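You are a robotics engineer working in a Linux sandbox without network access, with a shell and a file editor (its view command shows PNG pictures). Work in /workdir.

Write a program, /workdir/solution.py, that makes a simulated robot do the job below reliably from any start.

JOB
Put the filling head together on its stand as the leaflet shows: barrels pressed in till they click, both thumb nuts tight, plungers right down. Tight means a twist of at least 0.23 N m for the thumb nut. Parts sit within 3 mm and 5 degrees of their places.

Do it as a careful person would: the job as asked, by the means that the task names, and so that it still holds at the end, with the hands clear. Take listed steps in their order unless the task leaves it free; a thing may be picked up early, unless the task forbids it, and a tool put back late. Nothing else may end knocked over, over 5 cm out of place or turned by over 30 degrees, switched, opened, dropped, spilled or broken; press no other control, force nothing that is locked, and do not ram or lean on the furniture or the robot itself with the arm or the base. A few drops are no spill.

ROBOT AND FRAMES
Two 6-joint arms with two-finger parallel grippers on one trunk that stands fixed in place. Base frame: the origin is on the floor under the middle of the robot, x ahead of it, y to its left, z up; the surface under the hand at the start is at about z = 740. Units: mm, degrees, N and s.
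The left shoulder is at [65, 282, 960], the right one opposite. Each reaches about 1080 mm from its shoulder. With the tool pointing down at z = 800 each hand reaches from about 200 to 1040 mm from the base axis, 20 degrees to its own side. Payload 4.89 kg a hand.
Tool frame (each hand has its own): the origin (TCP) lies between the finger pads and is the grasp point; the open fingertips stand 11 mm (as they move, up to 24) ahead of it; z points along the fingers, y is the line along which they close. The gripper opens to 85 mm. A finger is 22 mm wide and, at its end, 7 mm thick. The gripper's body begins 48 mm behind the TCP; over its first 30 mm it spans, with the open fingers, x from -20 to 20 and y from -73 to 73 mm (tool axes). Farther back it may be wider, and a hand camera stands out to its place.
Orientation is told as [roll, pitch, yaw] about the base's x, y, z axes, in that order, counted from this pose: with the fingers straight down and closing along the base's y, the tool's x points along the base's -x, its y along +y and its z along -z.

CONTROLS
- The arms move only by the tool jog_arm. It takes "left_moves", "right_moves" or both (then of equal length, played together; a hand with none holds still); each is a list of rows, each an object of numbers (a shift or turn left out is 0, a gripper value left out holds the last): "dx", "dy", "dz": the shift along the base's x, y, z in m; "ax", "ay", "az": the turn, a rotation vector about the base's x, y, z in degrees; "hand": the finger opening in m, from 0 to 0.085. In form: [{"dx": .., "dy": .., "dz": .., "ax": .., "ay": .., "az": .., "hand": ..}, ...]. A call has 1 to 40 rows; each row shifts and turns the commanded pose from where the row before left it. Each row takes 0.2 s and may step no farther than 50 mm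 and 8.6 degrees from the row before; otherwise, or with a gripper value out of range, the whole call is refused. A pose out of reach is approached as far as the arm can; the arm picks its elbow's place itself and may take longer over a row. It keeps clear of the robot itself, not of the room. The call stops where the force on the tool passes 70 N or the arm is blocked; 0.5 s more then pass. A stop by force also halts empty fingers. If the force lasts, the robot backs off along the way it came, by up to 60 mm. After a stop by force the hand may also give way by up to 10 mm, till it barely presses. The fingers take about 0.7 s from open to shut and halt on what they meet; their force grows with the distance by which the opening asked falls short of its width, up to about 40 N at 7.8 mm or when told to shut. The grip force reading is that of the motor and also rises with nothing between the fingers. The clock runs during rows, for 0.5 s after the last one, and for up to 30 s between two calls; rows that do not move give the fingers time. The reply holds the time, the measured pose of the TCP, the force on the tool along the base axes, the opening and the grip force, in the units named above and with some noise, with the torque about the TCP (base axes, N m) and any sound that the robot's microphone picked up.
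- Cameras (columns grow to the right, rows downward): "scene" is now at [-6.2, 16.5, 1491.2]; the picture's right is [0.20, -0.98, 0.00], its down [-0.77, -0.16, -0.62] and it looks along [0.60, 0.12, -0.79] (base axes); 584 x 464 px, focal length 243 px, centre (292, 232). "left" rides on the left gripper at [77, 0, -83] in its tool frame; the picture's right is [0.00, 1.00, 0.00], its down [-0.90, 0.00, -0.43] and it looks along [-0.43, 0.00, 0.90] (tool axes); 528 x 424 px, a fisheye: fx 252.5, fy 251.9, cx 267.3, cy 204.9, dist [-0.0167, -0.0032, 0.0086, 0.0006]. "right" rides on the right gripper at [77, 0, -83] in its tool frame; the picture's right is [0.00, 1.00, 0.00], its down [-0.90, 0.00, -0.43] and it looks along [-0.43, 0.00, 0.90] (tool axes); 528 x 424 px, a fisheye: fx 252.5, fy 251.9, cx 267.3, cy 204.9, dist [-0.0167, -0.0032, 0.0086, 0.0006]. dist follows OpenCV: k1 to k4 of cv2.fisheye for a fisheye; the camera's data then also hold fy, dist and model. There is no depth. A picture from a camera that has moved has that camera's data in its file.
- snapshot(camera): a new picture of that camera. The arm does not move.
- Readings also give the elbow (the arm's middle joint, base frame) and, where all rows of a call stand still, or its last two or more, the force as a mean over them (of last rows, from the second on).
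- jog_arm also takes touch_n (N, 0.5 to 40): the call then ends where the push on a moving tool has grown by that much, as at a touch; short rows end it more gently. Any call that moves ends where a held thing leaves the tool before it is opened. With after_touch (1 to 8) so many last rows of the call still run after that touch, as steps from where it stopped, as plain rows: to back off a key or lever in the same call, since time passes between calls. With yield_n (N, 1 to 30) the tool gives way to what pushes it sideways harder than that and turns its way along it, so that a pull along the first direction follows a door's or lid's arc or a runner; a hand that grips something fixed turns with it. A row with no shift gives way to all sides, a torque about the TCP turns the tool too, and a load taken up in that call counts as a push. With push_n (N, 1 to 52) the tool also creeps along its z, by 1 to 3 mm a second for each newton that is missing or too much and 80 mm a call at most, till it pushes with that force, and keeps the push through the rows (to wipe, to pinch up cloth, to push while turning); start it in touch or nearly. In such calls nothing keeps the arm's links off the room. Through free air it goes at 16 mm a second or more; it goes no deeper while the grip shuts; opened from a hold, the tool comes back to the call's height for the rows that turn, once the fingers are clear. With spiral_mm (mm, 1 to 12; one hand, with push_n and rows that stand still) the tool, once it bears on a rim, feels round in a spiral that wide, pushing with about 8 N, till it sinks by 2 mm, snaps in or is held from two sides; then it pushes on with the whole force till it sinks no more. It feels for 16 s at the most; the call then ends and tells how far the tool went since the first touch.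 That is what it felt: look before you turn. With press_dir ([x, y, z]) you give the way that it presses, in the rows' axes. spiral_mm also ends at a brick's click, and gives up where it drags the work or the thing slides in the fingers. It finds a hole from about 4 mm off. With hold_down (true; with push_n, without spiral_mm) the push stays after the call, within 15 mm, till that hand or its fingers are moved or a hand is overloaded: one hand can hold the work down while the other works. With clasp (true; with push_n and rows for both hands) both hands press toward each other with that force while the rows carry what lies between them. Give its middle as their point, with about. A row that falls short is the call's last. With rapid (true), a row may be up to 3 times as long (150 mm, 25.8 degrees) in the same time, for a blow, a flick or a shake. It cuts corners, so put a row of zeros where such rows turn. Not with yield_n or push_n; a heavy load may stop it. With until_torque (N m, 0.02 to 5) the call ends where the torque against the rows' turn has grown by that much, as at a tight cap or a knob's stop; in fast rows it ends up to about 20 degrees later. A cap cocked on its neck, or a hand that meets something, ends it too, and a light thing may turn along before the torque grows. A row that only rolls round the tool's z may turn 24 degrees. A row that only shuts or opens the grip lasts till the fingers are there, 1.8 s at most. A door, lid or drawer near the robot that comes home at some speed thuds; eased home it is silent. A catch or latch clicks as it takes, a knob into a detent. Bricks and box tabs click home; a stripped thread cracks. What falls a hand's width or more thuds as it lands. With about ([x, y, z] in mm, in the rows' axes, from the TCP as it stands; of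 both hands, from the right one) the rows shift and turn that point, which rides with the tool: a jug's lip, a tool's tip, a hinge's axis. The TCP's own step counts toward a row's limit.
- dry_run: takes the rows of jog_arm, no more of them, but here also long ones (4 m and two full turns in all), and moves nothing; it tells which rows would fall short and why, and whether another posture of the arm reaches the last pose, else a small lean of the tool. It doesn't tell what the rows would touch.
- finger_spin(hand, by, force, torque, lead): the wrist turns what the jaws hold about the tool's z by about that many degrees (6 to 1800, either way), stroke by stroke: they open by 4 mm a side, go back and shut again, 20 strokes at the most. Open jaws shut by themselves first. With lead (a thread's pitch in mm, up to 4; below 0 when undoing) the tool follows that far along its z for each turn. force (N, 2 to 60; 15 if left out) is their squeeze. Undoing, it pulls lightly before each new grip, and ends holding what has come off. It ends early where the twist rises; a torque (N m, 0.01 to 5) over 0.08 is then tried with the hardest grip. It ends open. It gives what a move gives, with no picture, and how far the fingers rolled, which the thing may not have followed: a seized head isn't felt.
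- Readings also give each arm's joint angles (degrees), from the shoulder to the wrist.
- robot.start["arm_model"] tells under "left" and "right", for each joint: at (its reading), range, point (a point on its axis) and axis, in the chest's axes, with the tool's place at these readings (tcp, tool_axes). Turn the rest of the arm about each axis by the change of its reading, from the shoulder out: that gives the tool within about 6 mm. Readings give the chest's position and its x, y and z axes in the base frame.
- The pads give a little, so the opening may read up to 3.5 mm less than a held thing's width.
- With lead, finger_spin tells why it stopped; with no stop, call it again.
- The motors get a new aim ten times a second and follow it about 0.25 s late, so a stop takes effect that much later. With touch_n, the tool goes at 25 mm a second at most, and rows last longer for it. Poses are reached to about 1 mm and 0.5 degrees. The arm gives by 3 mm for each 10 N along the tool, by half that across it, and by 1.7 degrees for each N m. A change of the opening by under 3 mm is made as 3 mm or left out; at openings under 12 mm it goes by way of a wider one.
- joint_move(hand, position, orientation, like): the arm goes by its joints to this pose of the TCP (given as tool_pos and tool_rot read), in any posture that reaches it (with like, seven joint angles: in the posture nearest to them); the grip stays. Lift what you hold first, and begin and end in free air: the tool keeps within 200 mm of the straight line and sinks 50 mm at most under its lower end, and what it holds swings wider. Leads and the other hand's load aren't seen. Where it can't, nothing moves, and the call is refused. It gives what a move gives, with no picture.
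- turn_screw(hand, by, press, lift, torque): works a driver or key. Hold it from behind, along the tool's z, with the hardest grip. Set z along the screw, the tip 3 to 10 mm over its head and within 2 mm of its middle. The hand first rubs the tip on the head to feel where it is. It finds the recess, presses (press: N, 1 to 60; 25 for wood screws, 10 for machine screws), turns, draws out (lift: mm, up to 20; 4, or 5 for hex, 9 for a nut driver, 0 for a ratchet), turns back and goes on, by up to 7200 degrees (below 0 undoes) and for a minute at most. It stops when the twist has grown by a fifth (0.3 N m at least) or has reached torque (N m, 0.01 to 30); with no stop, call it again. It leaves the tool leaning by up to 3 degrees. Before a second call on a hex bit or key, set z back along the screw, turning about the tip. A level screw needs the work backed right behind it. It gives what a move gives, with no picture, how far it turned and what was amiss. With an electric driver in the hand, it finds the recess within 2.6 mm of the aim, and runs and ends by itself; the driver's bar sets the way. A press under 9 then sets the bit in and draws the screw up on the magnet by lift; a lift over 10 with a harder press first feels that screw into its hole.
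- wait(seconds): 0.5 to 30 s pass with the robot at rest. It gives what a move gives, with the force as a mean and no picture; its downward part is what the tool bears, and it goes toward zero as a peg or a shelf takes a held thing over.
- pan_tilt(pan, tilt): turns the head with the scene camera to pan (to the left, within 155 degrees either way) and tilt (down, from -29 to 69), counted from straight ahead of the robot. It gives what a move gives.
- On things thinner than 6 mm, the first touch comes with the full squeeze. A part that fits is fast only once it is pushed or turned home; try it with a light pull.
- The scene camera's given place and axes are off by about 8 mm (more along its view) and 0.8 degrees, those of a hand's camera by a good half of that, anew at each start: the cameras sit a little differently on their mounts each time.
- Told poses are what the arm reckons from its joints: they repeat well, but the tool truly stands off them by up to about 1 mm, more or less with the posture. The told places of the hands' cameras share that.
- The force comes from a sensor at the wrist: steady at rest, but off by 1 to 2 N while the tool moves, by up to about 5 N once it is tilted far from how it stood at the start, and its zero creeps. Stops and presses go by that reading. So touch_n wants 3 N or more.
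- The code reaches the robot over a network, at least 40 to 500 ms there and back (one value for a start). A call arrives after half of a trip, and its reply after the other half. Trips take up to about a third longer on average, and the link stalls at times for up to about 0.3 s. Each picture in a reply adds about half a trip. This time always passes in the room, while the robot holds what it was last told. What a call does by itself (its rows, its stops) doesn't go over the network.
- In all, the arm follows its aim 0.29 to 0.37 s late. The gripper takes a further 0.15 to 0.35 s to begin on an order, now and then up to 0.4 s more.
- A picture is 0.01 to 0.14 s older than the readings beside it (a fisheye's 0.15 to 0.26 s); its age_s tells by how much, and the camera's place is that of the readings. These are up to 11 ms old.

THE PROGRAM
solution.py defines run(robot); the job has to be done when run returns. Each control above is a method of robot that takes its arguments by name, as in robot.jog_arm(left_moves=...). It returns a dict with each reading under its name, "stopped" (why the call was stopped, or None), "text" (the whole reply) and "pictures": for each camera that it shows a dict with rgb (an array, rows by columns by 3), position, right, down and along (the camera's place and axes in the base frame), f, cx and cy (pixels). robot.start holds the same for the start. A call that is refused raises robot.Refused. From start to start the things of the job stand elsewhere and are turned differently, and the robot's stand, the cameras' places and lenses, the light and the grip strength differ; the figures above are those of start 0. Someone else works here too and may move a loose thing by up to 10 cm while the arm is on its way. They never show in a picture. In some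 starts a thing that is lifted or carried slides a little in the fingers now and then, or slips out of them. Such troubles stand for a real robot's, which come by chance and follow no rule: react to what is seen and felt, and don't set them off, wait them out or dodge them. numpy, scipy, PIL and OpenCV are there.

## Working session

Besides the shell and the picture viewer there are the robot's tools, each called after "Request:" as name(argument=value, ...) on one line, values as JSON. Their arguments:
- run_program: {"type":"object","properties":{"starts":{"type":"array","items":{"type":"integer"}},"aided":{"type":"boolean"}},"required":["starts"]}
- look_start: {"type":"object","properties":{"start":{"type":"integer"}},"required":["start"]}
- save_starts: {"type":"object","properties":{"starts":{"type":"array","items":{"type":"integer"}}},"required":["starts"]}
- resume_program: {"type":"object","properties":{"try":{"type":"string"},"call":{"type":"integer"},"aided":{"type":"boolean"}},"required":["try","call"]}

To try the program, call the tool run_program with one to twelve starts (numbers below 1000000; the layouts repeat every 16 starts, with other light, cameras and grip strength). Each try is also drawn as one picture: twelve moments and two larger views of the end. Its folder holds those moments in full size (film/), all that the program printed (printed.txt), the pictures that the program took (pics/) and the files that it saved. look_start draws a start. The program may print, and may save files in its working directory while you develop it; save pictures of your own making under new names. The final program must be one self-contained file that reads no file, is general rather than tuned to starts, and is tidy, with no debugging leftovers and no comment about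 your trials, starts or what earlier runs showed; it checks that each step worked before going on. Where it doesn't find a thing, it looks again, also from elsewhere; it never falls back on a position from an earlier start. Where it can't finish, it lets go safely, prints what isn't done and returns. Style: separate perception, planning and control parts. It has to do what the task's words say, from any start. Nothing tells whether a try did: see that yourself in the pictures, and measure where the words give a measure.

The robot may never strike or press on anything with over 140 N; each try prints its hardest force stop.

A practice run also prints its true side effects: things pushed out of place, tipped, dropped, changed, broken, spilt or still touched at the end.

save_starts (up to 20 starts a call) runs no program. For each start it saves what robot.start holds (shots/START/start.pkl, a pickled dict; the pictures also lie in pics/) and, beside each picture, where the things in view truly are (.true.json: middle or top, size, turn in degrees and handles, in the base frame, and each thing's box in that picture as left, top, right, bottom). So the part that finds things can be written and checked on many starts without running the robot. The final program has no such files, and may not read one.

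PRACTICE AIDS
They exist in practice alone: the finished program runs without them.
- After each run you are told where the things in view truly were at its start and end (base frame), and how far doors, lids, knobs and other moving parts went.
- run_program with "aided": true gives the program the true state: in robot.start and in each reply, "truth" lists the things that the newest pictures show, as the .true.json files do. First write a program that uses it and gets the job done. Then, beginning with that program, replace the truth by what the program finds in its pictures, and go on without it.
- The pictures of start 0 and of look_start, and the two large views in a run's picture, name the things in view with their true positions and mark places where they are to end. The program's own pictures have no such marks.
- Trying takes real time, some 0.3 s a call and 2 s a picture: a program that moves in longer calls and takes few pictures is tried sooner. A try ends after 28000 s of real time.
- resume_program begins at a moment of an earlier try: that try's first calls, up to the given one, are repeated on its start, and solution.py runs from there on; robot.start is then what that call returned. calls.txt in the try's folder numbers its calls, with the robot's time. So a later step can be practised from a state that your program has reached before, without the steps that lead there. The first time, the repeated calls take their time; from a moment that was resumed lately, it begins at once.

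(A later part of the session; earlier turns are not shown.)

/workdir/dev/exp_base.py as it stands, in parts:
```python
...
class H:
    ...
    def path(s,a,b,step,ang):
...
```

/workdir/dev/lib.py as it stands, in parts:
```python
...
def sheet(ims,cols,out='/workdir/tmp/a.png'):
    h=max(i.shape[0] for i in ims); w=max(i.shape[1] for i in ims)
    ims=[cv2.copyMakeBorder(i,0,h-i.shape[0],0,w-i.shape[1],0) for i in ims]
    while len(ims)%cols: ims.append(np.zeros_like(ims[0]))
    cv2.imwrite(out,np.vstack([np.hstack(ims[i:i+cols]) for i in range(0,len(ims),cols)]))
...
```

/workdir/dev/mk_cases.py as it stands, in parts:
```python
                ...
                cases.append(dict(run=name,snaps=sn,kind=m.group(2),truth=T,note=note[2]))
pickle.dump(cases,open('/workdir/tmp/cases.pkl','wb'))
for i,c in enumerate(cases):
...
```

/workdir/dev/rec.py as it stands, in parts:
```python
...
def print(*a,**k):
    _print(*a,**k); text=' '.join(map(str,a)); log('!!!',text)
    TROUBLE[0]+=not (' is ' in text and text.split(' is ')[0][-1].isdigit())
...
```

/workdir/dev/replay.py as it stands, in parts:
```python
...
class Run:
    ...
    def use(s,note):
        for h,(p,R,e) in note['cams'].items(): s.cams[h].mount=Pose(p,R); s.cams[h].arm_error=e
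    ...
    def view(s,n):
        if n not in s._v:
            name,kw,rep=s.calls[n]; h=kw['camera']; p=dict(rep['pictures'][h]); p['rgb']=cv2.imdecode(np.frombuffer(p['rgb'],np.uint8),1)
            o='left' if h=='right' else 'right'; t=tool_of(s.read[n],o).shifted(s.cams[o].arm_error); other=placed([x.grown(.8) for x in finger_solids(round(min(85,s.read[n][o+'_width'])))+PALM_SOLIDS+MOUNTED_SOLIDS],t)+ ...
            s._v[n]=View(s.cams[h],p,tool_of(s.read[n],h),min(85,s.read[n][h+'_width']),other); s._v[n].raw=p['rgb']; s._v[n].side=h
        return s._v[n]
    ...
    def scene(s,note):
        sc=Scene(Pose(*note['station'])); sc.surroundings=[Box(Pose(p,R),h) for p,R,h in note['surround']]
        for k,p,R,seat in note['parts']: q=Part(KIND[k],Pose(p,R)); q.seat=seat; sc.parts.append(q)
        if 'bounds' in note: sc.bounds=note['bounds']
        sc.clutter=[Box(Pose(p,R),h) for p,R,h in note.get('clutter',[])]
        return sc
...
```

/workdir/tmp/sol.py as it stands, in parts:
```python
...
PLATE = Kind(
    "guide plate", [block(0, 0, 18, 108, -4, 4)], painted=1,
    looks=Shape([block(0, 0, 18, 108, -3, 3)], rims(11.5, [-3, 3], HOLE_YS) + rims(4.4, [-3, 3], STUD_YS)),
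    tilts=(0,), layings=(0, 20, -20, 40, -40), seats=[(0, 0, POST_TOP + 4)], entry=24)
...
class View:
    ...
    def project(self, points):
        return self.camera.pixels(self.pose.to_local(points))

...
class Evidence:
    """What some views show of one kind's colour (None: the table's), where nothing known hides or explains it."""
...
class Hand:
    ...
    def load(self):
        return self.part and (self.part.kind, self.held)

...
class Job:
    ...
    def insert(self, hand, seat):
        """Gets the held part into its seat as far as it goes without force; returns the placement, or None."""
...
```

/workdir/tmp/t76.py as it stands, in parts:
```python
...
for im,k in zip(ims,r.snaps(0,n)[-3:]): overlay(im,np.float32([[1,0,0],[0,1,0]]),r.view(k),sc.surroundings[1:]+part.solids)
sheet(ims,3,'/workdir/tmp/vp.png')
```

```bash
cd /workdir && cat dev/mock.py dev/rec.py dev/drop.py dev/par.sh dev/lib.py dev/ed.py; cat src/k_arm.py
```

```text
"""kinematic mock: python3 dev/mock.py MODE layouts...   MODE: plain | trouble[seed] ; env V=1 verbose"""
from lib import *
import traceback,io,contextlib
VERB=os.environ.get('V')
class Refused(Exception): pass
def quant(p): return Pose(np.round(p.p),turn(np.round(rotvec(p.R@TOOL_DOWN.T)*2)/2)@TOOL_DOWN)
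class Mock:
    Refused=Refused
    def __init__(s,i,seed):
        s.start=pickle.load(open(f'/workdir/shots/{i}/start.pkl','rb')); s.sc=scene_of(i); s.rng=np.random.default_rng(seed or 0); s.trouble=seed is not None
        s.cmd={h:tool_of(s.start,h) for h in('left','right')}; s.w={h:85. for h in s.cmd}; s.held={h:None for h in s.cmd}
        s.arm={h:ArmModel(s.start['arm_model'][h],s.start['chest position']) for h in s.cmd}
        s.t=0; s.n=0; s.snaps=0; s.bad=[]; s.ev=[]; s.cpu=time.process_time(); s.spun={}
    def tool(s,h): return quant(s.cmd[h])
    def reply(s,stopped=None,text=''):
        r=dict(stopped=stopped,text=text,clock=s.t)
        for h in s.cmd:
            t=s.tool(h); r[h+'_tool_pos']=t.p; r[h+'_tool_rot']=Rotation.from_matrix(t.R@TOOL_DOWN.T).as_euler('xyz',degrees=True); r[h+'_width']=s.w[h]
        return r
    def tick(s,dt):
        s.n+=1; s.t+=dt+min(30,time.process_time()-s.cpu)
    def snapshot(s,camera):
        s.tick(.5); s.snaps+=1; s.cpu=time.process_time(); return dict(pictures={camera:{'x':1}})
    def seatz(s,part):
        for k,q in enumerate(part.kind.seats):
            l=s.sc.seat(part.kind,k).to_local(part.pose.p)
            if np.hypot(*l[:2])<2.2 and abs(part.pose.axis[2])>.995 and l[2]<part.kind.entry+3 and l[2]>-8: return k,l[2]
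    def rest(s,part,near_):
        k=part.kind
        for _ in range(300):
            tilt=s.rng.choice(k.tilts if k.round else [0,0,32,-25,90]); R=turn(s.rng.uniform(0,360)*Z)@turn(tilt*Y)
            p=near_+s.rng.normal(0,50,3); p[2]=s.sc.table+k.height(R); pose=Pose(p,R)
            if intrusion(k,pose,s.sc.obstacles([part]),0)<-.3 and s.sc.station.to_local(p)[0]>s.sc.bounds[0,0]+20 and s.sc.station.to_local(p)[0]<110: part.pose=pose; return
    def jog_arm(s,left_moves=None,right_moves=None,touch_n=None):
        h='left' if left_moves else 'right'; rows=left_moves or right_moves; o='right' if left_moves else 'left'
        assert 1<=len(rows)<=40; s.tick(.9); stopped=None; text=''
        for r in rows:
            d=np.array([r.get(k,0) for k in('dx','dy','dz')])*1000; a=np.array([r.get(k,0) for k in('ax','ay','az')])
            assert norm(d)<=50 and norm(a)<=8.6 and 0<=r.get('hand',0)<=.085,r
        hold=s.held[h]
        if s.trouble and not hold and not touch_n and len(rows)>8 and s.rng.random()<.04:
            loose=[p for p in s.sc.parts if p.seat is None and p.pose.p[2]<s.sc.table+20 and p.kind.round and not any(x and x[0] is p for x in s.held.values())]
            if loose: p=min(loose,key=lambda p:KINDS.index(p.kind)+s.rng.random()); s.rest(p,p.pose.p); s.ev.append('move '+p.kind.name[:4])
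        if touch_n==18:
            p=min(s.sc.parts,key=lambda p:norm(p.pose.to_world(p.kind.skin)-s.tool(h).to_world([0,0,24])).min()); d=np.sum([[r.get(k,0) for k in('dx','dy')]+[0] for r in rows],axis=0)*1000
            p.pose=p.pose.shifted(.6*d); s.cmd[h]=s.cmd[h].shifted(d+3*Z); s.ev.append('drag'); return s.reply()
        others=placed(finger_solids(round(s.w[o]))+PALM_SOLIDS+MOUNTED_SOLIDS,s.tool(o))+limb_solids(s.arm[o],s.tool(o))
        for r in rows:
            d=np.array([r.get(k,0) for k in('dx','dy','dz')])*1000; a=np.array([r.get(k,0) for k in('ax','ay','az')]); s.t+=.2; hold=s.held[h]
            if 'hand' in r:
                s.t+=1; w=r['hand']*1000; t=s.tool(h)
                if w<s.w[h]:
                    s.w[h]=w
                    for p in s.sc.parts:
                        q=t.to_local(p.pose.to_world(np.vstack([x.skin(1.5) for x in p.kind.solids]))); tip=fingertip(p.kind.width)
                        q=q[(np.abs(q[:,0])<11)&(q[:,2]<tip+1)&(q[:,2]>tip-37)&(np.abs(q[:,1])<44)]
                        if len(q) and q[:,1].min()<0<q[:,1].max() and np.ptp(q[:,1])>w:
                            s.w[h]=np.ptp(q[:,1]); p.pose=p.pose.shifted(-t.R[:,1]*(q[:,1].max()+q[:,1].min())/2); s.held[h]=(p,t.inverse()*p.pose); p.seat=None
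                else:
                    s.w[h]=w
                    if hold: s.held[h]=None; s.settle(hold[0])
                continue
            if not norm(d) and not norm(a): continue
            old=s.cmd[h]; s.cmd[h]=Pose(old.p+d,turn(a)@old.R); t=s.tool(h)
            if s.arm[h].posture(t,0) is None: s.bad.append(f'#{s.n} unreachable')
            sp=Space(s.arm[h],s.sc.solids([hold and hold[0]])+others,s.sc.table-3)
            g=sp.body_gap(hand_cloud(round(s.w[h])),t,3); hit=g<-2.2 or (t.to_world(hand_cloud(round(s.w[h])).points)[...,2].min()<s.sc.table-1)
            if not touch_n and sp.gap(t,s.w[h],None,3,slack=0)<-3: hit=True
            if hold:
                p=hold[0]; was=p.pose; p.pose=t*hold[1]; z=s.seatz(p)
                if z:
                    if z[1]<(4.5 if p.kind is NUT else -.5): hit=True; text='heard: snap' if p.kind is BARREL else ''
                elif d[2]<0 or not touch_n: hit|=intrusion(p.kind,p.pose,near(s.sc.solids([p])+others,p.pose.p,130),s.sc.table)>(.5 if touch_n else 1.5)
                if s.trouble and not touch_n and s.rng.random()<.012:
                    if s.rng.random()<.5: s.held[h]=(p,t.inverse()*p.pose.shifted(-3*(Z-t.R[:,1]*t.R[2,1]))); s.ev.append('slide '+p.kind.name[:4])
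                    else: s.held[h]=None; s.w[h]=0; s.rest(p,p.pose.p); s.ev.append(f'drop {p.kind.name[:4]}{angle(p.pose.axis,Z):.0f}'); stopped='the held thing left the tool'; break
            if hit:
                if touch_n:
                    s.cmd[h]=old; stopped='touch'
                    if hold: p.pose=was
                    else: s.bad.append(f'#{s.n} touch {g:.1f}')
                    break
                s.bad.append(f'#{s.n} HIT {g:.1f}')
        if VERB=='2': print(f'  #{s.n} t{s.t:.0f} {h[0]} {len(rows)} {touch_n}',s.sc.station.to_local(s.tool(h).p).round(),s.w[h],stopped)
        s.cpu=time.process_time(); return s.reply(stopped,text)
    def settle(s,p):
        z=s.seatz(p)
        if z and z[1]<14: p.pose=s.sc.seat(p.kind,z[0]); p.seat=z[0]; return
        k=p.kind; a=angle(p.pose.axis,Z); drop=p.pose.p[2]-k.height(p.pose.R)-s.sc.table
        if drop>6: s.bad.append(f'#{s.n} released {drop:.0f} high')
        tilt=min(k.tilts+((180,) if k.reversible else ()),key=lambda t:abs(t-a)) if k is not NOZZLE else 89.5
        R=swing(p.pose.axis,turn(bearing(p.pose.axis)*Z)@turn(tilt*Y)@Z)@p.pose.R; p.pose=Pose([*p.pose.p[:2],s.sc.table+k.height(R)],R)
    def finger_spin(s,hand,by,lead,torque):
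        s.tick(125); p=s.held[hand][0]; s.held[hand]=None; s.cmd[hand]=s.cmd[hand].shifted(-5*Z); s.w[hand]=41; s.settle(p); s.cpu=time.process_time()
        return s.reply('rose to the torque asked for')
class FakeView:
    def __init__(s,camera,pic,tool,*a): s.pose=tool*camera.mount
def install(M):
    sol.View=FakeView; sol.Evidence=lambda k,*a:k; sol.align_to_stand=lambda v,*a:v
    sol.find_station_roughly=lambda v:(M.sc.station.shifted([4,-3,0]),1.); sol.calibrate=lambda v,r:(M.sc.station,.9)
    def surround(sc,v): sc.bounds=M.sc.bounds; sc.surroundings=M.sc.surroundings
    def clutter(sc,v): sc.clutter=M.sc.clutter
    sol.find_surroundings=surround; sol.find_clutter=clutter
    noisy=lambda pose,k=.25:pose.shifted(M.rng.normal(0,k,3)*[1,1,.3])
    sol.find_parts=lambda k,sc,v,n,around=None:[Part(k,noisy(p.pose)) for p in M.sc.parts if p.kind is k and all(norm(q.pose.p-p.pose.p)>4 for q in sc.parts if q.kind is k)][:n]
    def nearest(k,pose,far):
        p=min([p for p in M.sc.parts if p.kind is k],key=lambda p:norm(p.pose.p-pose.p)); R=p.pose.R
        if k.round: R=swing(pose.axis,p.pose.axis*(np.sign(p.pose.axis@pose.axis) if k.reversible else 1))@pose.R
        else: R=min([R@turn(a) for a in(0*X,180*X,180*Y,180*Z)],key=lambda R:norm(rotvec(R@pose.R.T)))
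        ok=norm(p.pose.p-pose.p)<far and norm(rotvec(R@pose.R.T))<20
        return Fit(noisy(Pose(p.pose.p,R)),.8*ok,.6*ok)
    sol.fit_again=lambda p,v,sc:nearest(p.kind,p.pose,8); sol.fit_held=lambda p,t,v,sc:(M.two.append(len(v)),nearest(p.kind,p.pose,14))[1]; sol.fit_seated=lambda k,pose:nearest(k,pose,k.entry)
    M.two=[]
_np=Planner.next_pick
def np_(s,parts,seat):
    t=time.process_time(); r=_np(s,parts,seat); t=time.process_time()-t; SLOW.append(t)
    if VERB: print(r and f"=== {r[0].part.kind.name} {r[0].hand.side} direct={r[1]} at{s.scene.station.to_local(r[0].part.pose.p).round()} tilt{angle(r[0].part.pose.axis,Z):.0f} slant{angle(r[0].grip.tool.axis,-Z):.0f} w{r[0].grip.width:.0f} cost{r[0].grip.cost:.1f} open{r[0].opening:.0f} lean{angle(r[0].tool.axis,-Z):.0f} {t:.1f}s")
    LAY.append(bool(r and not r[1])); return r
Planner.next_pick=np_
def upset(M,i):
    M.trouble=False
    for p in M.sc.parts:
        if p.kind in(NUT,PLATE) or M.rng.random()<.35:
            tl=p.kind.tilts; p.kind.tilts=tl[1:] or tl; M.rest(p,M.sc.station.to_world([-60,M.rng.normal(0,120),0])); p.kind.tilts=tl; M.ev.append(f'{p.kind.name[:4]}{angle(p.pose.axis,Z):.0f}')
mode=sys.argv[1]
for i in map(int,sys.argv[2:]):
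    M=Mock(i,None if mode=='plain' else int(mode.lstrip('troubleups') or 0)*16+i); install(M); mode.startswith('upset') and upset(M,i); SLOW=[]; LAY=[]; out=io.StringIO(); t=time.time()
    with contextlib.redirect_stdout(sys.stdout if VERB else out):
        try: run(M)
        except Exception: print(traceback.format_exc()[-900:])
    ok=all(p.seat is not None for p in M.sc.parts); L=[l for l in out.getvalue().splitlines() if not(' is ' in l and l[0].isupper() and l.split(' is ')[0][-1].isdigit()) and 'put together' not in l and 'slipped' not in l and "where it was" not in l]
    print(f"{i}: {'ok' if ok else 'FAIL'} t{M.t:.0f} calls{M.n} snaps{M.snaps} lay{sum(LAY)} single{M.two.count(1)}/{len(M.two)} slowest{max(SLOW,default=0):.0f} real{time.time()-t:.0f}",M.ev or '',M.bad[:6] or '',' | '.join(f'{L.count(l)}x {l}' for l in dict.fromkeys(L))[:900],flush=True)


# ---- development recorder (not part of the final program)
import pickle, time, traceback
LOG=open('log.txt','w'); CALLS=[]; TRUTH=[[]]; CUR=[None]; T0=time.time(); LIMIT=dict(clock=2200,real=5000,trouble=25); TROUBLE=[0]
def log(*a): _print(*a,file=LOG,flush=True)
_print=print
class Abort(BaseException): pass
def fmt(v,n=1): return '['+' '.join(f'{x:.{n}f}' for x in v)+']'
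class Rec:
    def __init__(s,r): s._r=r; s.start=r.start; s.Refused=r.Refused; s.n=0; s.clock=0
    def __getattr__(s,name):
        def f(**kw):
            if s.clock>LIMIT['clock'] or time.time()-T0>LIMIT['real'] or TROUBLE[0]>LIMIT['trouble']: raise Abort('watchdog')
            s.n+=1; t=time.time(); rep=getattr(s._r,name)(**kw); small=dict(rep); t=time.time()-t
            if rep.get('pictures'): small['pictures']={k:{**p,'rgb':cv2.imencode('.png',np.asarray(p['rgb']))[1].tobytes()} for k,p in rep['pictures'].items()}
            CALLS.append((name,kw,small))
            if name=='snapshot': TRUTH[0]=rep.get('truth') or TRUTH[0]; log(f'  #{s.n} r{t:.0f} snap',kw['camera']); return rep
            s.clock=rep['clock']; h=kw.get('hand') or ('left' if 'left_moves' in kw else 'right'); rows=kw.get(h+'_moves',[])
            opt=' '.join(f'{k}={v}' for k,v in kw.items() if not k.endswith('_moves'))
            extra=[l for l in rep['text'].split('\n') if not l.startswith(('left','right','chest','head','clock','stopped'))]
            stop=(rep['stopped'] or '').replace('the force on the tool changed by as much as was asked','TOUCH').split('; the commanded')[0]
            log(f"  #{s.n} r{t:.0f} t{rep['clock']:.0f} {h[0]} {name[:3]} {len(rows)} {opt} {fmt(rep[h+'_tool_pos'])} F{fmt(rep[h+'_ft_force'],0)} w{rep[h+'_width']}",stop[:200],extra or '')
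            return rep
        return f
NAMES={'nozzle':'filling nozzle','barrel':'dosing barrel','guide plate':'guide plate','thumb nut':'thumb nut','plunger':'dosing plunger'}
def vs_truth(kind,pose):
    T=[t for t in TRUTH[0] if t['name']==NAMES[kind.name]]; a=angle(pose.axis,Z)
    if not T: return f'tilt {a:.1f}'
    t=min(T,key=lambda t:norm(pose.p-t['centre']))
    return f"err{fmt(pose.p-t['centre'])} tilt {a:.1f}/{t['tilt']}"
def note(name,part,result):
    J=CUR[0]; sc=J.scene
    CALLS.append(('note',name,dict(parts=[(p.kind.name,p.pose.p,p.pose.R,p.seat) for p in sc.parts],which=[i for i,p in enumerate(sc.parts) if p is part],station=(sc.station.p,sc.station.R),bounds=sc.bounds,
        cams={h.side:(h.camera.mount.p,h.camera.mount.R,h.camera.arm_error) for h in J.hands},surround=[(s.pose.p,s.pose.R,s.half) for s in sc.surroundings],
        clutter=[(s.pose.p,s.pose.R,s.half) for s in sc.clutter],result=(result.pose.p,result.pose.R) if isinstance(result,Fit) else None)))
DEPTH=[0]
def spy(name,show):
    old=globals()[name]
    def new(*a,**k):
        t=time.process_time(); DEPTH[0]+=1
        try: r=old(*a,**k)
        finally: DEPTH[0]-=1
        if not DEPTH[0]: log(name,show(r,*a),f'({time.process_time()-t:.1f}s)'); note(name,a[0],r)
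        return r
    globals()[name]=new
def showfit(r,kind,before): return f"{kind.name} m{r.match:.2f} s{r.share:.2f} moved{fmt(r.pose.p-before.p)} {angle(r.pose.axis,before.axis):.1f}deg {vs_truth(kind,r.pose)}"
spy('fit_again',lambda r,p,*a:showfit(r,p.kind,p.pose))
spy('fit_held',lambda r,p,t,v,*a:f'{len(v)}v '+showfit(r,p.kind,p.pose))
spy('fit_seated',lambda r,e,pose:f'{len(e.layers)}v '+showfit(r,e.kind,pose))
spy('find_parts',lambda r,k,sc,v,*a:f'{len(v)}v {k.name} '+'; '.join(fmt(sc.station.to_local(p.pose.p),0)+f'{angle(p.pose.axis,Z):.0f}' for p in r))
spy('calibrate',lambda r,*a:f'{fmt(r[0].p)} yaw {bearing(r[0].R[:,0]):.2f} q{r[1]:.2f} '+' '.join(fmt(h.camera.arm_error) for h in CUR[0].hands))
def spym(cls,name,show):
    old=getattr(cls,name)
    def new(s,*a,**k):
        t=time.process_time(); r=old(s,*a,**k); log(name,show(r,*a),f'({time.process_time()-t:.1f}s)'); return r
    setattr(cls,name,new)
spym(Planner,'next_pick',lambda r,*a:r and f"=== {r[0].part.kind.name} {r[0].hand.side} direct={r[1]} at{fmt(CUR[0].scene.station.to_local(r[0].part.pose.p),0)} slant{angle(r[0].grip.tool.axis,-Z):.0f} w{r[0].grip.width:.0f} c{r[0].grip.cost:.1f} open{r[0].opening:.0f} lean{angle(r[0].tool.axis,-Z):.0f} camz{r[0].grip.tool.R[2,0]:.1f} lift{len(r[0].lift)}")
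spym(Planner,'laying_out',lambda r,*a:r and fmt(CUR[0].scene.station.to_local(r.tool.p),0))
spym(Job,'line_up',lambda r,*a:r and f'short{r.short} az{bearing(r.tool.axis):.0f}')
spym(Job,'lower',lambda r,hand,seat,*a:f'{r} part-seat {fmt(hand.part.pose.p-seat.p)}')
def print(*a,**k):
    _print(*a,**k); text=' '.join(map(str,a)); log('!!!',text)
    TROUBLE[0]+=not (' is ' in text and text.split(' is ')[0][-1].isdigit())
_run=run; _init=Job.__init__
def __init(s,r): CUR[0]=s; _init(s,r)
Job.__init__=__init
def run(robot):
    try: _run(Rec(robot))
    except BaseException: print(traceback.format_exc()[-1200:])
    finally:
        log('real',round(time.time()-T0),'cpu',round(time.process_time()))
        pickle.dump(dict(start=robot.start,calls=CALLS),open('calls.pkl','wb'))


# ---- development: drops on purpose, to practise the recovery
LIMIT.update(clock=3000,real=6000,trouble=50); DROPS={}; DICE=[None]
_jog=Hand.jog
def jog(s,rows,**opt):
    if DICE[0] is None: DICE[0]=np.random.default_rng(int(abs(s.robot.start['left_tool_pos'][0]*977+s.robot.start['pictures']['left']['position'][0]*1e3+time.time())))
    if s.part and not opt and len(rows)>7:
        key=s.part.kind,len(CUR[0].scene.open_seats(s.part.kind)); n=DROPS.get(key,0)
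        if DICE[0].random()<({NOZZLE:.25,BARREL:.25,PLATE:.9,NUT:.6,PLUNGER:.5}[key[0]] if n==0 else .3 if n==1 and key[0] is PLATE else 0):
            DROPS[key]=n+1; k=int(DICE[0].integers(0,min(len(rows),34)-3)); rows=[dict(r) for r in rows[:k+4]]; rows[k]['hand']=min(.085,(s.width+7)/1000)
            log('DROP',s.part.kind.name,k); rows+=[{'hand':0.0},{}]
    return _jog(s,rows,**opt)
Hand.jog=jog
_fa=Job.find_again
def find_again(s,part):
    _fa(s,part)
    log('TRUTH',[(fmt(s.scene.station.to_local(np.array(t['centre'])),0),t['tilt']) for t in TRUTH[0] if t['name']==NAMES[part.kind.name]])
Job.find_again=find_again
#!/bin/bash
# par.sh script [args]: runs it on layouts 0-7 and 8-15 in parallel
export OMP_NUM_THREADS=1; cd /workdir
python3 "$@" 0 1 2 3 4 5 6 7 > tmp/o1.txt 2>&1 & sleep 2; python3 "$@" 8 9 10 11 12 13 14 15 > tmp/o2.txt 2>&1; wait; cat tmp/o1.txt tmp/o2.txt
import sys,pickle,glob,json,time,os
sys.path.insert(0,'/workdir/dev')
import build
open(f'/workdir/tmp/sol{os.getpid()}.tmp','w').write(build.source()); os.replace(f'/workdir/tmp/sol{os.getpid()}.tmp','/workdir/tmp/sol.py')
sys.path.insert(0,'/workdir/tmp')
from sol import *
import sol
np.set_printoptions(precision=2,suppress=True,linewidth=170)
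def tool_of(rep,h): return Pose(rep[h+'_tool_pos'],Rotation.from_euler('xyz',rep[h+'_tool_rot'],degrees=True).as_matrix()@TOOL_DOWN)
def truths(i):
    T=[]
    for f in glob.glob(f'/workdir/shots/{i%16}/pics/*.true.json'):
        for t in json.load(open(f))['things']:
            if not any(t['name']==u['name'] and t['centre']==u['centre'] for u in T): T.append(t)
    return T
def true_station(i):
    t=[t for t in truths(i) if t['name']=='guide plate'][0]
    return Pose([t['centre'][0]+120,t['centre'][1],740])
def survey(i,ks=range(7),with_start=True):
    d=pickle.load(open(glob.glob(f'/workdir/runs/0[01][09]_start{i}/survey.pkl')[0],'rb')); s=d['start']
    cams={h:Camera(s['pictures'][h],tool_of(s,h)) for h in('left','right')}
    V0=[View(cams[h],s['pictures'][h],tool_of(s,h),85) for h in cams]
    V=[View(cams[x['h']],x['pic'],tool_of(x['rep'],x['h']),85) for x in d['shots'] if x['k'] in ks]
    T=truths(i)
    for x in d['shots']:
        for t in x['truth']:
            if not any(t['name']==u['name'] and norm(np.subtract(t['centre'],u['centre']))<3 for u in T): T.append(t)
    return s,cams,V0,V,T
def calibrated(i,ks=range(7)):
    s,cams,V0,V,T=survey(i,ks); st,m=pickle.load(open(f'/workdir/tmp/cal{i}_7.pkl','rb'))
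    for h,c in cams.items(): c.mount,c.arm_error=m[h]
    return s,cams,V0,V,T,st
def canvas(v,k=2): return cv2.resize(np.clip(v.rgb[:,:,::-1],0,255).astype(np.uint8),None,fx=k,fy=k,interpolation=cv2.INTER_CUBIC)
def dots(im,px,k,col=(0,0,255),r=1):
    for p in px:
        if np.all(np.abs(p)<2000): cv2.circle(im,(int((p[0]+.5)*k),int((p[1]+.5)*k)),r,col,-1)
def sheet(ims,cols,out='/workdir/tmp/a.png'):
    h=max(i.shape[0] for i in ims); w=max(i.shape[1] for i in ims)
    ims=[cv2.copyMakeBorder(i,0,h-i.shape[0],0,w-i.shape[1],0) for i in ims]
    while len(ims)%cols: ims.append(np.zeros_like(ims[0]))
    cv2.imwrite(out,np.vstack([np.hstack(ims[i:i+cols]) for i in range(0,len(ims),cols)]))
NAME={'nozzle':'filling nozzle','barrel':'dosing barrel','guide plate':'guide plate','thumb nut':'thumb nut','plunger':'dosing plunger'}
def crop(v,k,poses,size=130,mask=True,extra=12):
    c=poses[0].p; px=v.project(c); r=252*(k.skin[:,2].max()+extra if k is not PLATE else 125)/norm(c-v.pose.p); h=size/2
    M=np.float32([[h/r,0,h-px[0]*h/r],[0,h/r,h-px[1]*h/r]])
    out=[cv2.warpAffine(np.clip(v.rgb[:,:,::-1],0,255).astype(np.uint8),M,(size,size),flags=cv2.INTER_CUBIC)]
    if mask: out.append(cv2.warpAffine(np.dstack([v.colour(k)*200]*3).astype(np.uint8),M,(size,size)))
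    for im in out:
        for q,col in zip(poses,((0,0,255),(0,255,255),(255,0,255))):
            S=placed(k.solids,q); P=v.project(visible_edges(S,v.pose.p,S,2)[0]); dots(im,P@M[:,:2].T+M[:,2]-.5,1,col,0)
    return out
def scene_of(i):
    sc=pickle.load(open(f'/workdir/tmp/scene{i}.pkl','rb'))
    for p in sc.parts: p.kind=[k for k in KINDS if k.name==p.kind][0]
    return sc
def sub(f,a,b,n=1):
    f=f if '/' in f else __import__('glob').glob(f'/workdir/src/{f}_*.py')[0]
    s=open(f).read(); assert a in s,(f,a); open(f,'w').write(s.replace(a,b,n))
def between(f,a,b,new):
    f=f if '/' in f else __import__('glob').glob(f'/workdir/src/{f}_*.py')[0]
    s=open(f).read(); i=s.index(a); j=s.index(b,i+1) if b else len(s); open(f,'w').write(s[:i]+new+s[j:])
# ======================================================================================================
# Planning: reach
# ======================================================================================================

class ArmModel:
    """Closed-form kinematics of one arm, in the posture that it starts in (elbow up)."""

    JOINTS = (0, 1, 3, 4, 5, 6)

    def __init__(self, model, chest):
        point = np.array(model["point"]) + chest
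        axis = np.array(model["axis"])
        tool = Pose(np.array(model["tcp"]) + chest, np.array(model["tool_axes"]).T)
        side = unit(axis[1])
        self.base = point[0]
        self.wrist_to_tcp = (tool.p - point[5]) @ tool.axis
        wrist = tool.p - self.wrist_to_tcp * tool.axis
        self.offsets = [(q - self.base) @ side for q in (point[1], point[4], wrist)]
        self.upper, self.fore, self.link = (
            norm(cross(b - a, side))
            for a, b in ((point[1], point[3]), (point[3], point[4]), (point[4], wrist)))
        self.limits = np.array(model["range"])[list(self.JOINTS)]
        angles, _, own_axes = self._solve(tool)
        self.signs = np.sign(np.sum(axis[list(self.JOINTS)] * own_axes, axis=1))
        self.zeros = np.array(model["at"])[list(self.JOINTS)] - self.signs * angles

    def _solve(self, tool, slack=0.0):
        wrist = tool.p - self.wrist_to_tcp * tool.axis
        flat = (wrist - self.base)[:2]
        if np.hypot(*flat) < abs(self.offsets[2]) + 60 + 30 * slack:
            return None
        azimuth = np.degrees(np.arctan2(flat[1], flat[0]) - np.arcsin(self.offsets[2] / np.hypot(*flat)))
        out, side = heading(azimuth), heading(azimuth + 90)
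        link = unit(cross(tool.axis, side))
        knuckle = wrist - self.link * link
        span = knuckle - self.base - self.offsets[2] * side
        reach = norm(span)
        if not 150 < reach < self.upper + self.fore - 2 - 12 * slack:
            return None
        lift = np.arccos((self.upper ** 2 + reach ** 2 - self.fore ** 2) / (2 * self.upper * reach))
        upper = turn(-np.degrees(lift) * side) @ span * (self.upper / reach)
        angles = np.array([
            azimuth, angle_about(out, upper, side), angle_about(upper, span - upper, side),
            angle_about(span - upper, link, side), angle_about(side, tool.axis, link),
            angle_about(link, tool.R[:, 0], tool.axis)])
        shoulder, fore = (self.base + offset * side for offset in self.offsets[:2])
        outward = np.sign(self.offsets[2]) * side
        limbs = [(shoulder, shoulder + upper, 62), (fore + upper, fore + span, 48),
                 (fore + span - 15 * outward, knuckle, 52), (knuckle - 15 * link, wrist, 52),
                 (wrist - 15 * tool.axis, wrist + 60 * tool.axis, 48)]
        return angles, limbs, np.array([Z, side, side, side, link, tool.axis])

    def posture(self, tool, slack=1.0):
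        """Joint angles and limbs (capsules: end, end, radius), or None where the pose is out of reach."""
        solved = self._solve(tool, slack)
        if solved is None:
            return None
        middle = self.limits.mean(axis=1)
        joints = middle + wrap(self.zeros + self.signs * solved[0] - middle)
        if np.any(joints < self.limits[:, 0] + 4 * slack) or np.any(joints > self.limits[:, 1] - 4 * slack):
            return None
        if abs(abs(joints[4]) - 90) > 70 - 5 * slack:
            return None
        return joints, solved[1]


def tilt_and_roll(axes):
    tilt = swing(-Z, axes[:, 2])
    return rotvec(tilt), angle_about(Y, tilt.T @ axes[:, 1], Z)


def hand_axes(yaw, lean=0.0):
    """Fingers down, with the camera looking along yaw; lean raises the fingers toward that side."""
    return turn(yaw * Z) @ turn(-lean * Y) @ TOOL_DOWN


def glide(arm, start, goal):
    """The poses of a straight move, up to 16 mm and 4 degrees apart; None where the arm can't follow.

    The hand rolls the long way round where the wrist doesn't allow the short one.
    """
    (tilt, roll), (last_tilt, last_roll) = tilt_and_roll(start.R), tilt_and_roll(goal.R)
    short, first = wrap(last_roll - roll), arm.posture(start, slack=0)
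    for rolled in (short, short - np.copysign(360, short)):
        count = int(max(norm(goal.p - start.p) / 16, (norm(last_tilt - tilt) + abs(rolled)) / 4)) + 1
        poses = [Pose(start.p + u * (goal.p - start.p),
                      turn(tilt + u * (last_tilt - tilt)) @ hand_axes(roll + u * rolled))
                 for u in np.arange(1, count + 1) / count]
        postures = [first] + [arm.posture(pose, slack=0.5) for pose in poses]
        if all(postures) and np.abs(np.diff([joints for joints, _ in postures], axis=0)).max() < 25:
            return poses
    return None
```

```bash
cd /workdir && export OMP_NUM_THREADS=1 && cp -r src tmp/src_016 && time python3 dev/mk_cases.py 013_start1 013_start2 013_start21 014_start37 015_start41 015_start42 015_start43 015_start44 015_start45 015_start46 015_start47 015_start48 015_start51 015_start56 016_start65 016_start66 016_start68 016_start70 016_start71 016_start73 016_start74 016_start76 016_start77 016_start79
```

```text
12 013_start1 22 288 [([-120.0, 0.0, 20.0], -90.0, 0)]
21 013_start1 22 371 [([-120.0, 0.0, 20.0], -90.0, 0)]
30 013_start1 22 440 [([-120.0, 0.0, 20.0], -90.0, 0)]
42 013_start2 3 209 [([-31.0, -6.0, 91.0], 128.0, 56)]
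43 013_start2 3 224 [([-102.0, -114.0, 13.0], 69.0, 32)]
44 013_start2 17 253 [([-102.0, -114.0, 13.0], 69.0, 32)]
45 013_start2 20 294 [([-102.0, -114.0, 13.0], 69.0, 32)]
48 013_start2 3 305 [([-102.0, -114.0, 13.0], 69.0, 32)]
49 013_start2 17 334 [([-102.0, -114.0, 13.0], 69.0, 32)]
50 013_start2 20 375 [([-102.0, -114.0, 13.0], 69.0, 32)]
53 013_start2 3 380 [([-102.0, -114.0, 13.0], 69.0, 32)]
54 013_start2 3 385 [([-102.0, -114.0, 13.0], 69.0, 32)]
55 013_start2 17 414 [([-102.0, -114.0, 13.0], 69.0, 32)]
64 013_start21 3 265 [([-124.0, -0.0, 20.0], -90.0, 0)]
65 013_start21 3 279 [([-125.0, 3.0, 20.0], -90.0, 0)]
66 013_start21 3 288 [([-125.0, 3.0, 20.0], -90.0, 0)]
67 013_start21 3 295 [([-125.0, 3.0, 20.0], -90.0, 0)]
68 013_start21 3 302 [([-125.0, 3.0, 20.0], -90.0, 0)]
69 013_start21 17 331 [([-125.0, 3.0, 20.0], -90.0, 0)]
70 013_start21 22 376 [([-125.0, 3.0, 20.0], -90.0, 0)]
73 013_start21 3 414 [([-267.0, 253.0, 4.0], -150.0, 0)]
74 013_start21 17 444 [([-267.0, 253.0, 4.0], -150.0, 0)]
75 013_start21 3 451 [([-267.0, 253.0, 4.0], -150.0, 0)]
76 013_start21 3 459 [([-267.0, 253.0, 4.0], -150.0, 0)]
77 013_start21 17 489 [([-267.0, 253.0, 4.0], -150.0, 0)]
78 013_start21 3 503 [([-274.0, 250.0, 4.0], -60.0, 0)]
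79 013_start21 3 518 [([-274.0, 250.0, 4.0], -120.0, 0)]
80 013_start21 22 564 [([-274.0, 250.0, 4.0], -120.0, 0)]
83 013_start21 3 578 [([-272.0, 248.0, 4.0], -120.0, 0)]
84 013_start21 3 592 [([-275.0, 252.0, 4.0], -30.0, 0)]
85 013_start21 3 597 [([-275.0, 252.0, 4.0], -30.0, 0)]
86 013_start21 3 602 [([-275.0, 252.0, 4.0], -30.0, 0)]
104 015_start44 22 206 [([-120.0, -0.0, 21.0], -90.0, 0)]
130 016_start65 3 221 [([-64.0, -46.0, 13.0], 107.0, 5)]
131 016_start65 3 230 [([-64.0, -46.0, 13.0], 107.0, 5)]
132 016_start65 3 246 [([-241.0, -350.0, 5.0], 0.0, 0)]
133 016_start65 17 275 [([-241.0, -350.0, 5.0], 0.0, 0)]
134 016_start65 22 320 [([-241.0, -350.0, 5.0], 0.0, 0)]
137 016_start65 22 365 [([-241.0, -350.0, 5.0], 0.0, 0)]
144 016_start66 3 194 [([-82.0, 15.0, 13.0], -90.0, 29)]
145 016_start66 3 210 [([-308.0, 150.0, 19.0], 120.0, 90)]
146 016_start66 17 239 [([-308.0, 150.0, 19.0], 120.0, 90)]
147 016_start66 20 280 [([-308.0, 150.0, 19.0], 120.0, 90)]
150 016_start66 20 321 [([-308.0, 150.0, 19.0], 120.0, 90)]
156 016_start68 3 183 [([-112.0, -1.0, 20.0], -91.0, 0)]
157 016_start68 3 197 [([-114.0, -1.0, 20.0], -90.0, 0)]
167 016_start70 3 151 [([-30.0, 2.0, 82.0], 144.0, 113)]
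168 016_start70 17 180 [([-30.0, 2.0, 82.0], 144.0, 113)]
169 016_start70 22 225 [([-30.0, 2.0, 82.0], 144.0, 113)]
172 016_start70 22 270 [([-30.0, 2.0, 82.0], 144.0, 113)]
188 016_start73 3 175 [([-122.0, -0.0, 20.0], -90.0, 0)]
195 016_start74 3 187 [([-35.0, -9.0, 91.0], 131.0, 56)]
196 016_start74 17 216 [([-35.0, -9.0, 91.0], 131.0, 56)]
197 016_start74 20 257 [([-35.0, -9.0, 91.0], 131.0, 56)]
200 016_start74 20 298 [([-35.0, -9.0, 91.0], 131.0, 56)]
210 016_start76 22 175 [([-120.0, -0.0, 20.0], -90.0, 0)]
220 016_start76 22 270 [([-120.0, -0.0, 20.0], -90.0, 0)]
231 016_start77 3 161 [([-118.0, -0.0, 21.0], -92.0, 0)]
232 016_start77 3 175 [([-119.0, 7.0, 21.0], -91.0, 0)]
238 016_start79 3 194 [([-76.0, 23.0, 18.0], -107.0, 178)]
239 016_start79 3 207 [([-72.0, 20.0, 5.0], -91.0, 180)]
240 016_start79 3 215 [([-71.0, 10.0, 5.0], -91.0, 180)]
241 016_start79 3 224 [([-71.0, 10.0, 5.0], -91.0, 180)]
242 016_start79 3 233 [([-71.0, 9.0, 5.0], -91.0, 180)]
243 016_start79 22 279 [([-71.0, 9.0, 5.0], -91.0, 180)]
246 016_start79 3 289 [([-71.0, 9.0, 5.0], -91.0, 180)]
247 016_start79 3 299 [([-71.0, 9.0, 5.0], -91.0, 180)]
248 016_start79 3 308 [([-71.0, 9.0, 5.0], -91.0, 180)]
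249 016_start79 3 317 []
250 016_start79 3 326 [([-71.0, 9.0, 5.0], -91.0, 180)]
251 016_start79 22 372 [([-71.0, 9.0, 5.0], -91.0, 180)]
254 016_start79 3 382 [([-71.0, 9.0, 5.0], -91.0, 180)]
255 016_start79 3 392 [([-71.0, 9.0, 5.0], -91.0, 180)]
256 016_start79 3 403 []
257 016_start79 3 413 [([-71.0, 9.0, 5.0], -91.0, 180)]
258
real	0m5.684s
user	0m2.925s
sys	0m0.857s
```

```bash
cd /workdir && export OMP_NUM_THREADS=1 && cat > tmp/plate_idx.txt <<'E'
12 42 43 44 48 53 54 64 65 67 73 74 75 78 79 83 84 86 104 130 131 132 133 134 144 145 146 156 157 167 168 169 188 195 196 197 231 232 238 239 240 241 243 247 249 250 254 257
E
cat > dev/tc.sh <<'E'
#!/bin/bash
# tc.sh kind [indices]
export OMP_NUM_THREADS=1; cd /workdir; k=$1; shift
python3 dev/t_cases.py $k 0 2 "$@" > tmp/c1.txt 2>&1 & sleep 2; python3 dev/t_cases.py $k 1 2 "$@" > tmp/c2.txt 2>&1; wait; cat tmp/c1.txt tmp/c2.txt | sort -n
E
chmod +x dev/tc.sh; time timeout 570 dev/tc.sh guide $(cat tmp/plate_idx.txt) | tee tmp/plate_before.txt; python3 - <<'E'
import sys; sys.path.insert(0,'/workdir/dev')
from replay import *
for n in sorted(os.listdir('/workdir/runs')):
    if n[:3] in('014','015','016'):
        r=Run(n); nt=r.notes[3][2]; print(n,nt['bounds'].ravel(),np.round(nt['station'][0]), np.round(nt['bounds'][0,0]+nt['station'][0][0]))
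E
```

```text
12 guide plate 22v 9s  err0.7 tilt0/0 m0.80 s0.63 
42 guide plate 3v 4s  err1.1 tilt55/56 m0.77 s0.27 | false m0.64 s0.02 [-30. -22. 118.]
43 guide plate 3v 6s  err0.6 tilt30/32 m0.77 s0.43 | false m0.65 s-0.04 [-107. -108.   23.]
44 guide plate 17v 18s  err0.5 tilt30/32 m0.79 s0.44 | false m0.58 s-0.03 [-58. -26.   4.]
48 guide plate 3v 0s MISSED  
53 guide plate 3v 2s MISSED  | false m0.40 s0.05 [ 22. -21.  24.]
54 guide plate 3v 3s MISSED  | false m0.46 s0.02 [ 27. -10.  23.]
64 guide plate 3v 3s  err0.8 tilt1/0 m0.75 s0.63 
65 guide plate 3v 3s  err0.6 tilt1/0 m0.75 s0.60 
67 guide plate 3v 4s MISSED  | false m0.56 s-0.09 [-423.    1.   92.]
73 guide plate 3v 2s  err0.9 tilt0/0 m0.77 s0.66 
74 guide plate 17v 9s  err0.9 tilt0/0 m0.78 s0.65 
75 guide plate 3v 1s MISSED  
78 guide plate 3v 2s  err0.6 tilt0/0 m0.81 s0.65 
79 guide plate 3v 2s  err0.5 tilt0/0 m0.79 s0.64 
83 guide plate 3v 2s  err0.4 tilt0/0 m0.79 s0.62 
84 guide plate 3v 2s  err0.8 tilt0/0 m0.78 s0.67 
86 guide plate 3v 2s  err0.7 tilt0/0 m0.77 s0.59 
104 guide plate 22v 10s  err0.5 tilt0/0 m0.80 s0.62 
130 guide plate 3v 5s MISSED  | false m0.79 s0.09 [-197.   -3.  167.]
131 guide plate 3v 5s MISSED  | false m0.82 s0.01 [-379.  -67.   63.]
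132 guide plate 3v 5s MISSED  | false m0.75 s0.02 [-447. -403.   46.]
133 guide plate 17v 14s MISSED  | false m0.76 s0.02 [-476.   -8.    7.]
134 guide plate 22v 15s MISSED  | false m0.70 s0.14 [-476. -415.    4.]
144 guide plate 3v 7s  BAD err4.2 tilt16/29 m0.79 s0.45 | false m0.72 s0.27 [-83.   6.   4.]
145 guide plate 3v 3s MISSED  | false m0.58 s-0.07 [-431.  165.   75.]
146 guide plate 17v 13s MISSED  | false m0.47 s-0.06 [-20. -19.  20.]
156 guide plate 3v 2s  err0.7 tilt1/0 m0.84 s0.47 
157 guide plate 3v 4s MISSED  | false m0.79 s0.08 [-274.    0.  100.]
167 guide plate 3v 6s MISSED  | false m0.54 s0.10 [-5. -8. 31.]
168 guide plate 17v 9s MISSED  | false m0.74 s0.15 [-423.   -6.   90.]
169 guide plate 22v 11s MISSED  | false m0.64 s0.04 [-426.  204.  126.]
188 guide plate 3v 2s  err1.3 tilt0/0 
195 guide plate 3v 4s MISSED  | false m0.70 s0.23 [-27. -18. 111.]
196 guide plate 17v 14s MISSED  | false m0.65 s-0.10 [-26. -10.  83.]
197 guide plate 20v 14s MISSED  | false m0.61 s-0.09 [-21. -11.  86.]
231 guide plate 3v 5s  err1.1 tilt0/0 | false m0.68 s0.06 [-314.    3.  101.]
232 guide plate 3v 2s  err0.4 tilt1/0 m0.83 s0.57 
238 guide plate 3v 2s  err0.7 tilt2/2 m0.78 s0.55 
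239 guide plate 3v 8s  err1.4 tilt1/0 m0.67 s0.55 
240 guide plate 3v 6s  err1.0 tilt0/0 m0.71 s0.53 | false m0.60 s-0.27 [-70. -50.  94.]
241 guide plate 3v 2s  err0.9 tilt1/0 m0.71 s0.54 
243 guide plate 22v 9s  err1.0 tilt0/0 m0.69 s0.57 
247 guide plate 3v 2s  err1.0 tilt0/0 m0.72 s0.64 
249 guide plate 3v 2s  BAD err926.4 tilt0/-1 m0.74 s0.61 | false m0.74 s0.61 [-71.   9.   4.]
250 guide plate 3v 2s  err1.1 tilt0/0 m0.70 s0.58 
254 guide plate 3v 2s  err1.0 tilt0/0 m0.74 s0.65 
257 guide plate 3v 3s  err1.2 tilt0/0 m0.74 s0.65 | false m0.72 s0.04 [-270.  -67.  115.]
014_start32 [-424. -892.  376.  608.] [625.  65. 741.] 201.0
014_start33 [-424. -900.  376.  608.] [624.  15. 739.] 200.0
014_start34 [-424. -900.  376.  608.] [724.  15. 739.] 300.0
014_start37 [-424. -900.  376.  608.] [674. -35. 739.] 250.0
014_start38 [-424. -900.  376.  604.] [624.  65. 740.] 200.0
014_start39 [-424. -900.  376.  604.] [674. -35. 739.] 250.0
015_start41 [-424. -900.  376.  608.] [674. -85. 739.] 250.0
015_start42 [-424. -900.  376.  608.] [724.  14. 740.] 300.0
015_start43 [-424. -900.  376.  608.] [674. -35. 740.] 250.0
015_start44 [-424. -900.  376.  608.] [674.  65. 739.] 250.0
015_start45 [-424. -900.  372.  604.] [724. -85. 739.] 300.0
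015_start46 [-424. -900.  372.  604.] [724. -85. 739.] 300.0
015_start47 [-424. -888.  372.  604.] [624.  15. 739.] 200.0
015_start48 [-424. -900.  376.  608.] [624.  65. 739.] 200.0
015_start51 [-424. -900.  376.  604.] [624.  15. 739.] 200.0
015_start56 [-424. -900.  376.  604.] [624. -35. 740.] 200.0
016_start65 [-496. -900.  372.  608.] [624.  15. 739.] 128.0
016_start66 [-424. -900.  372.  608.] [723.  15. 739.] 299.0
016_start68 [-424. -900.  376.  608.] [674. -35. 740.] 250.0
016_start70 [-424. -900.  376.  604.] [624.  65. 740.] 200.0
016_start71 [-424. -900.  376.  608.] [674. -35. 740.] 250.0
016_start73 [-424. -900.  376.  608.] [675. -85. 740.] 251.0
016_start74 [-424. -900.  376.  608.] [724.  15. 740.] 300.0
016_start76 [-424. -900.  376.  604.] [674.  65. 740.] 250.0
016_start77 [-424. -900.  376.  604.] [724. -85. 739.] 300.0
016_start79 [-424. -900.  376.  608.] [624.  15. 739.] 200.0
real	2m31.513s
user	4m16.411s
sys	0m8.817s
```

```bash
cd /workdir && export OMP_NUM_THREADS=1 && cat > tmp/tv.py <<'E'
import sys; sys.path.insert(0,'/workdir/dev')
from replay import *
C=pickle.load(open('/workdir/tmp/cases.pkl','rb')); ims=[]; runs={}
for i in map(int,sys.argv[1:]):
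    c=C[i]
    if c['run'] not in runs: runs={c['run']:Run(c['run'])}
    r=runs[c['run']]; r.use(c['note']); sc=r.scene(c['note']); V=[r.view(x) for x in c['snaps']][-3:]
    ev=Evidence(PLATE,V,sc)
    for v in V:
        L=ev.layers[v]; m=np.dstack([(L[...,0]+1)*127,(L[...,0]+1)*127,(L[...,1]<400)*80+(L[...,1]<150)*100]).astype(np.uint8); im=np.ascontiguousarray(v.raw[:,:,::-1])
        for t in c['truth']: cv2.circle(im,tuple(v.project(np.array(t['centre'])).astype(int).tolist()),4,(0,0,255),-1)
        cv2.putText(im,str(i),(5,30),0,1,(0,255,255),2)
        ims+= [cv2.resize(x,None,fx=.55,fy=.55,interpolation=cv2.INTER_AREA) for x in(im,m)]
sheet(ims,6,'/workdir/tmp/vp.png')
E
python3 tmp/tv.py 48 53 67 75 130 131
```

```text
(no output)
```

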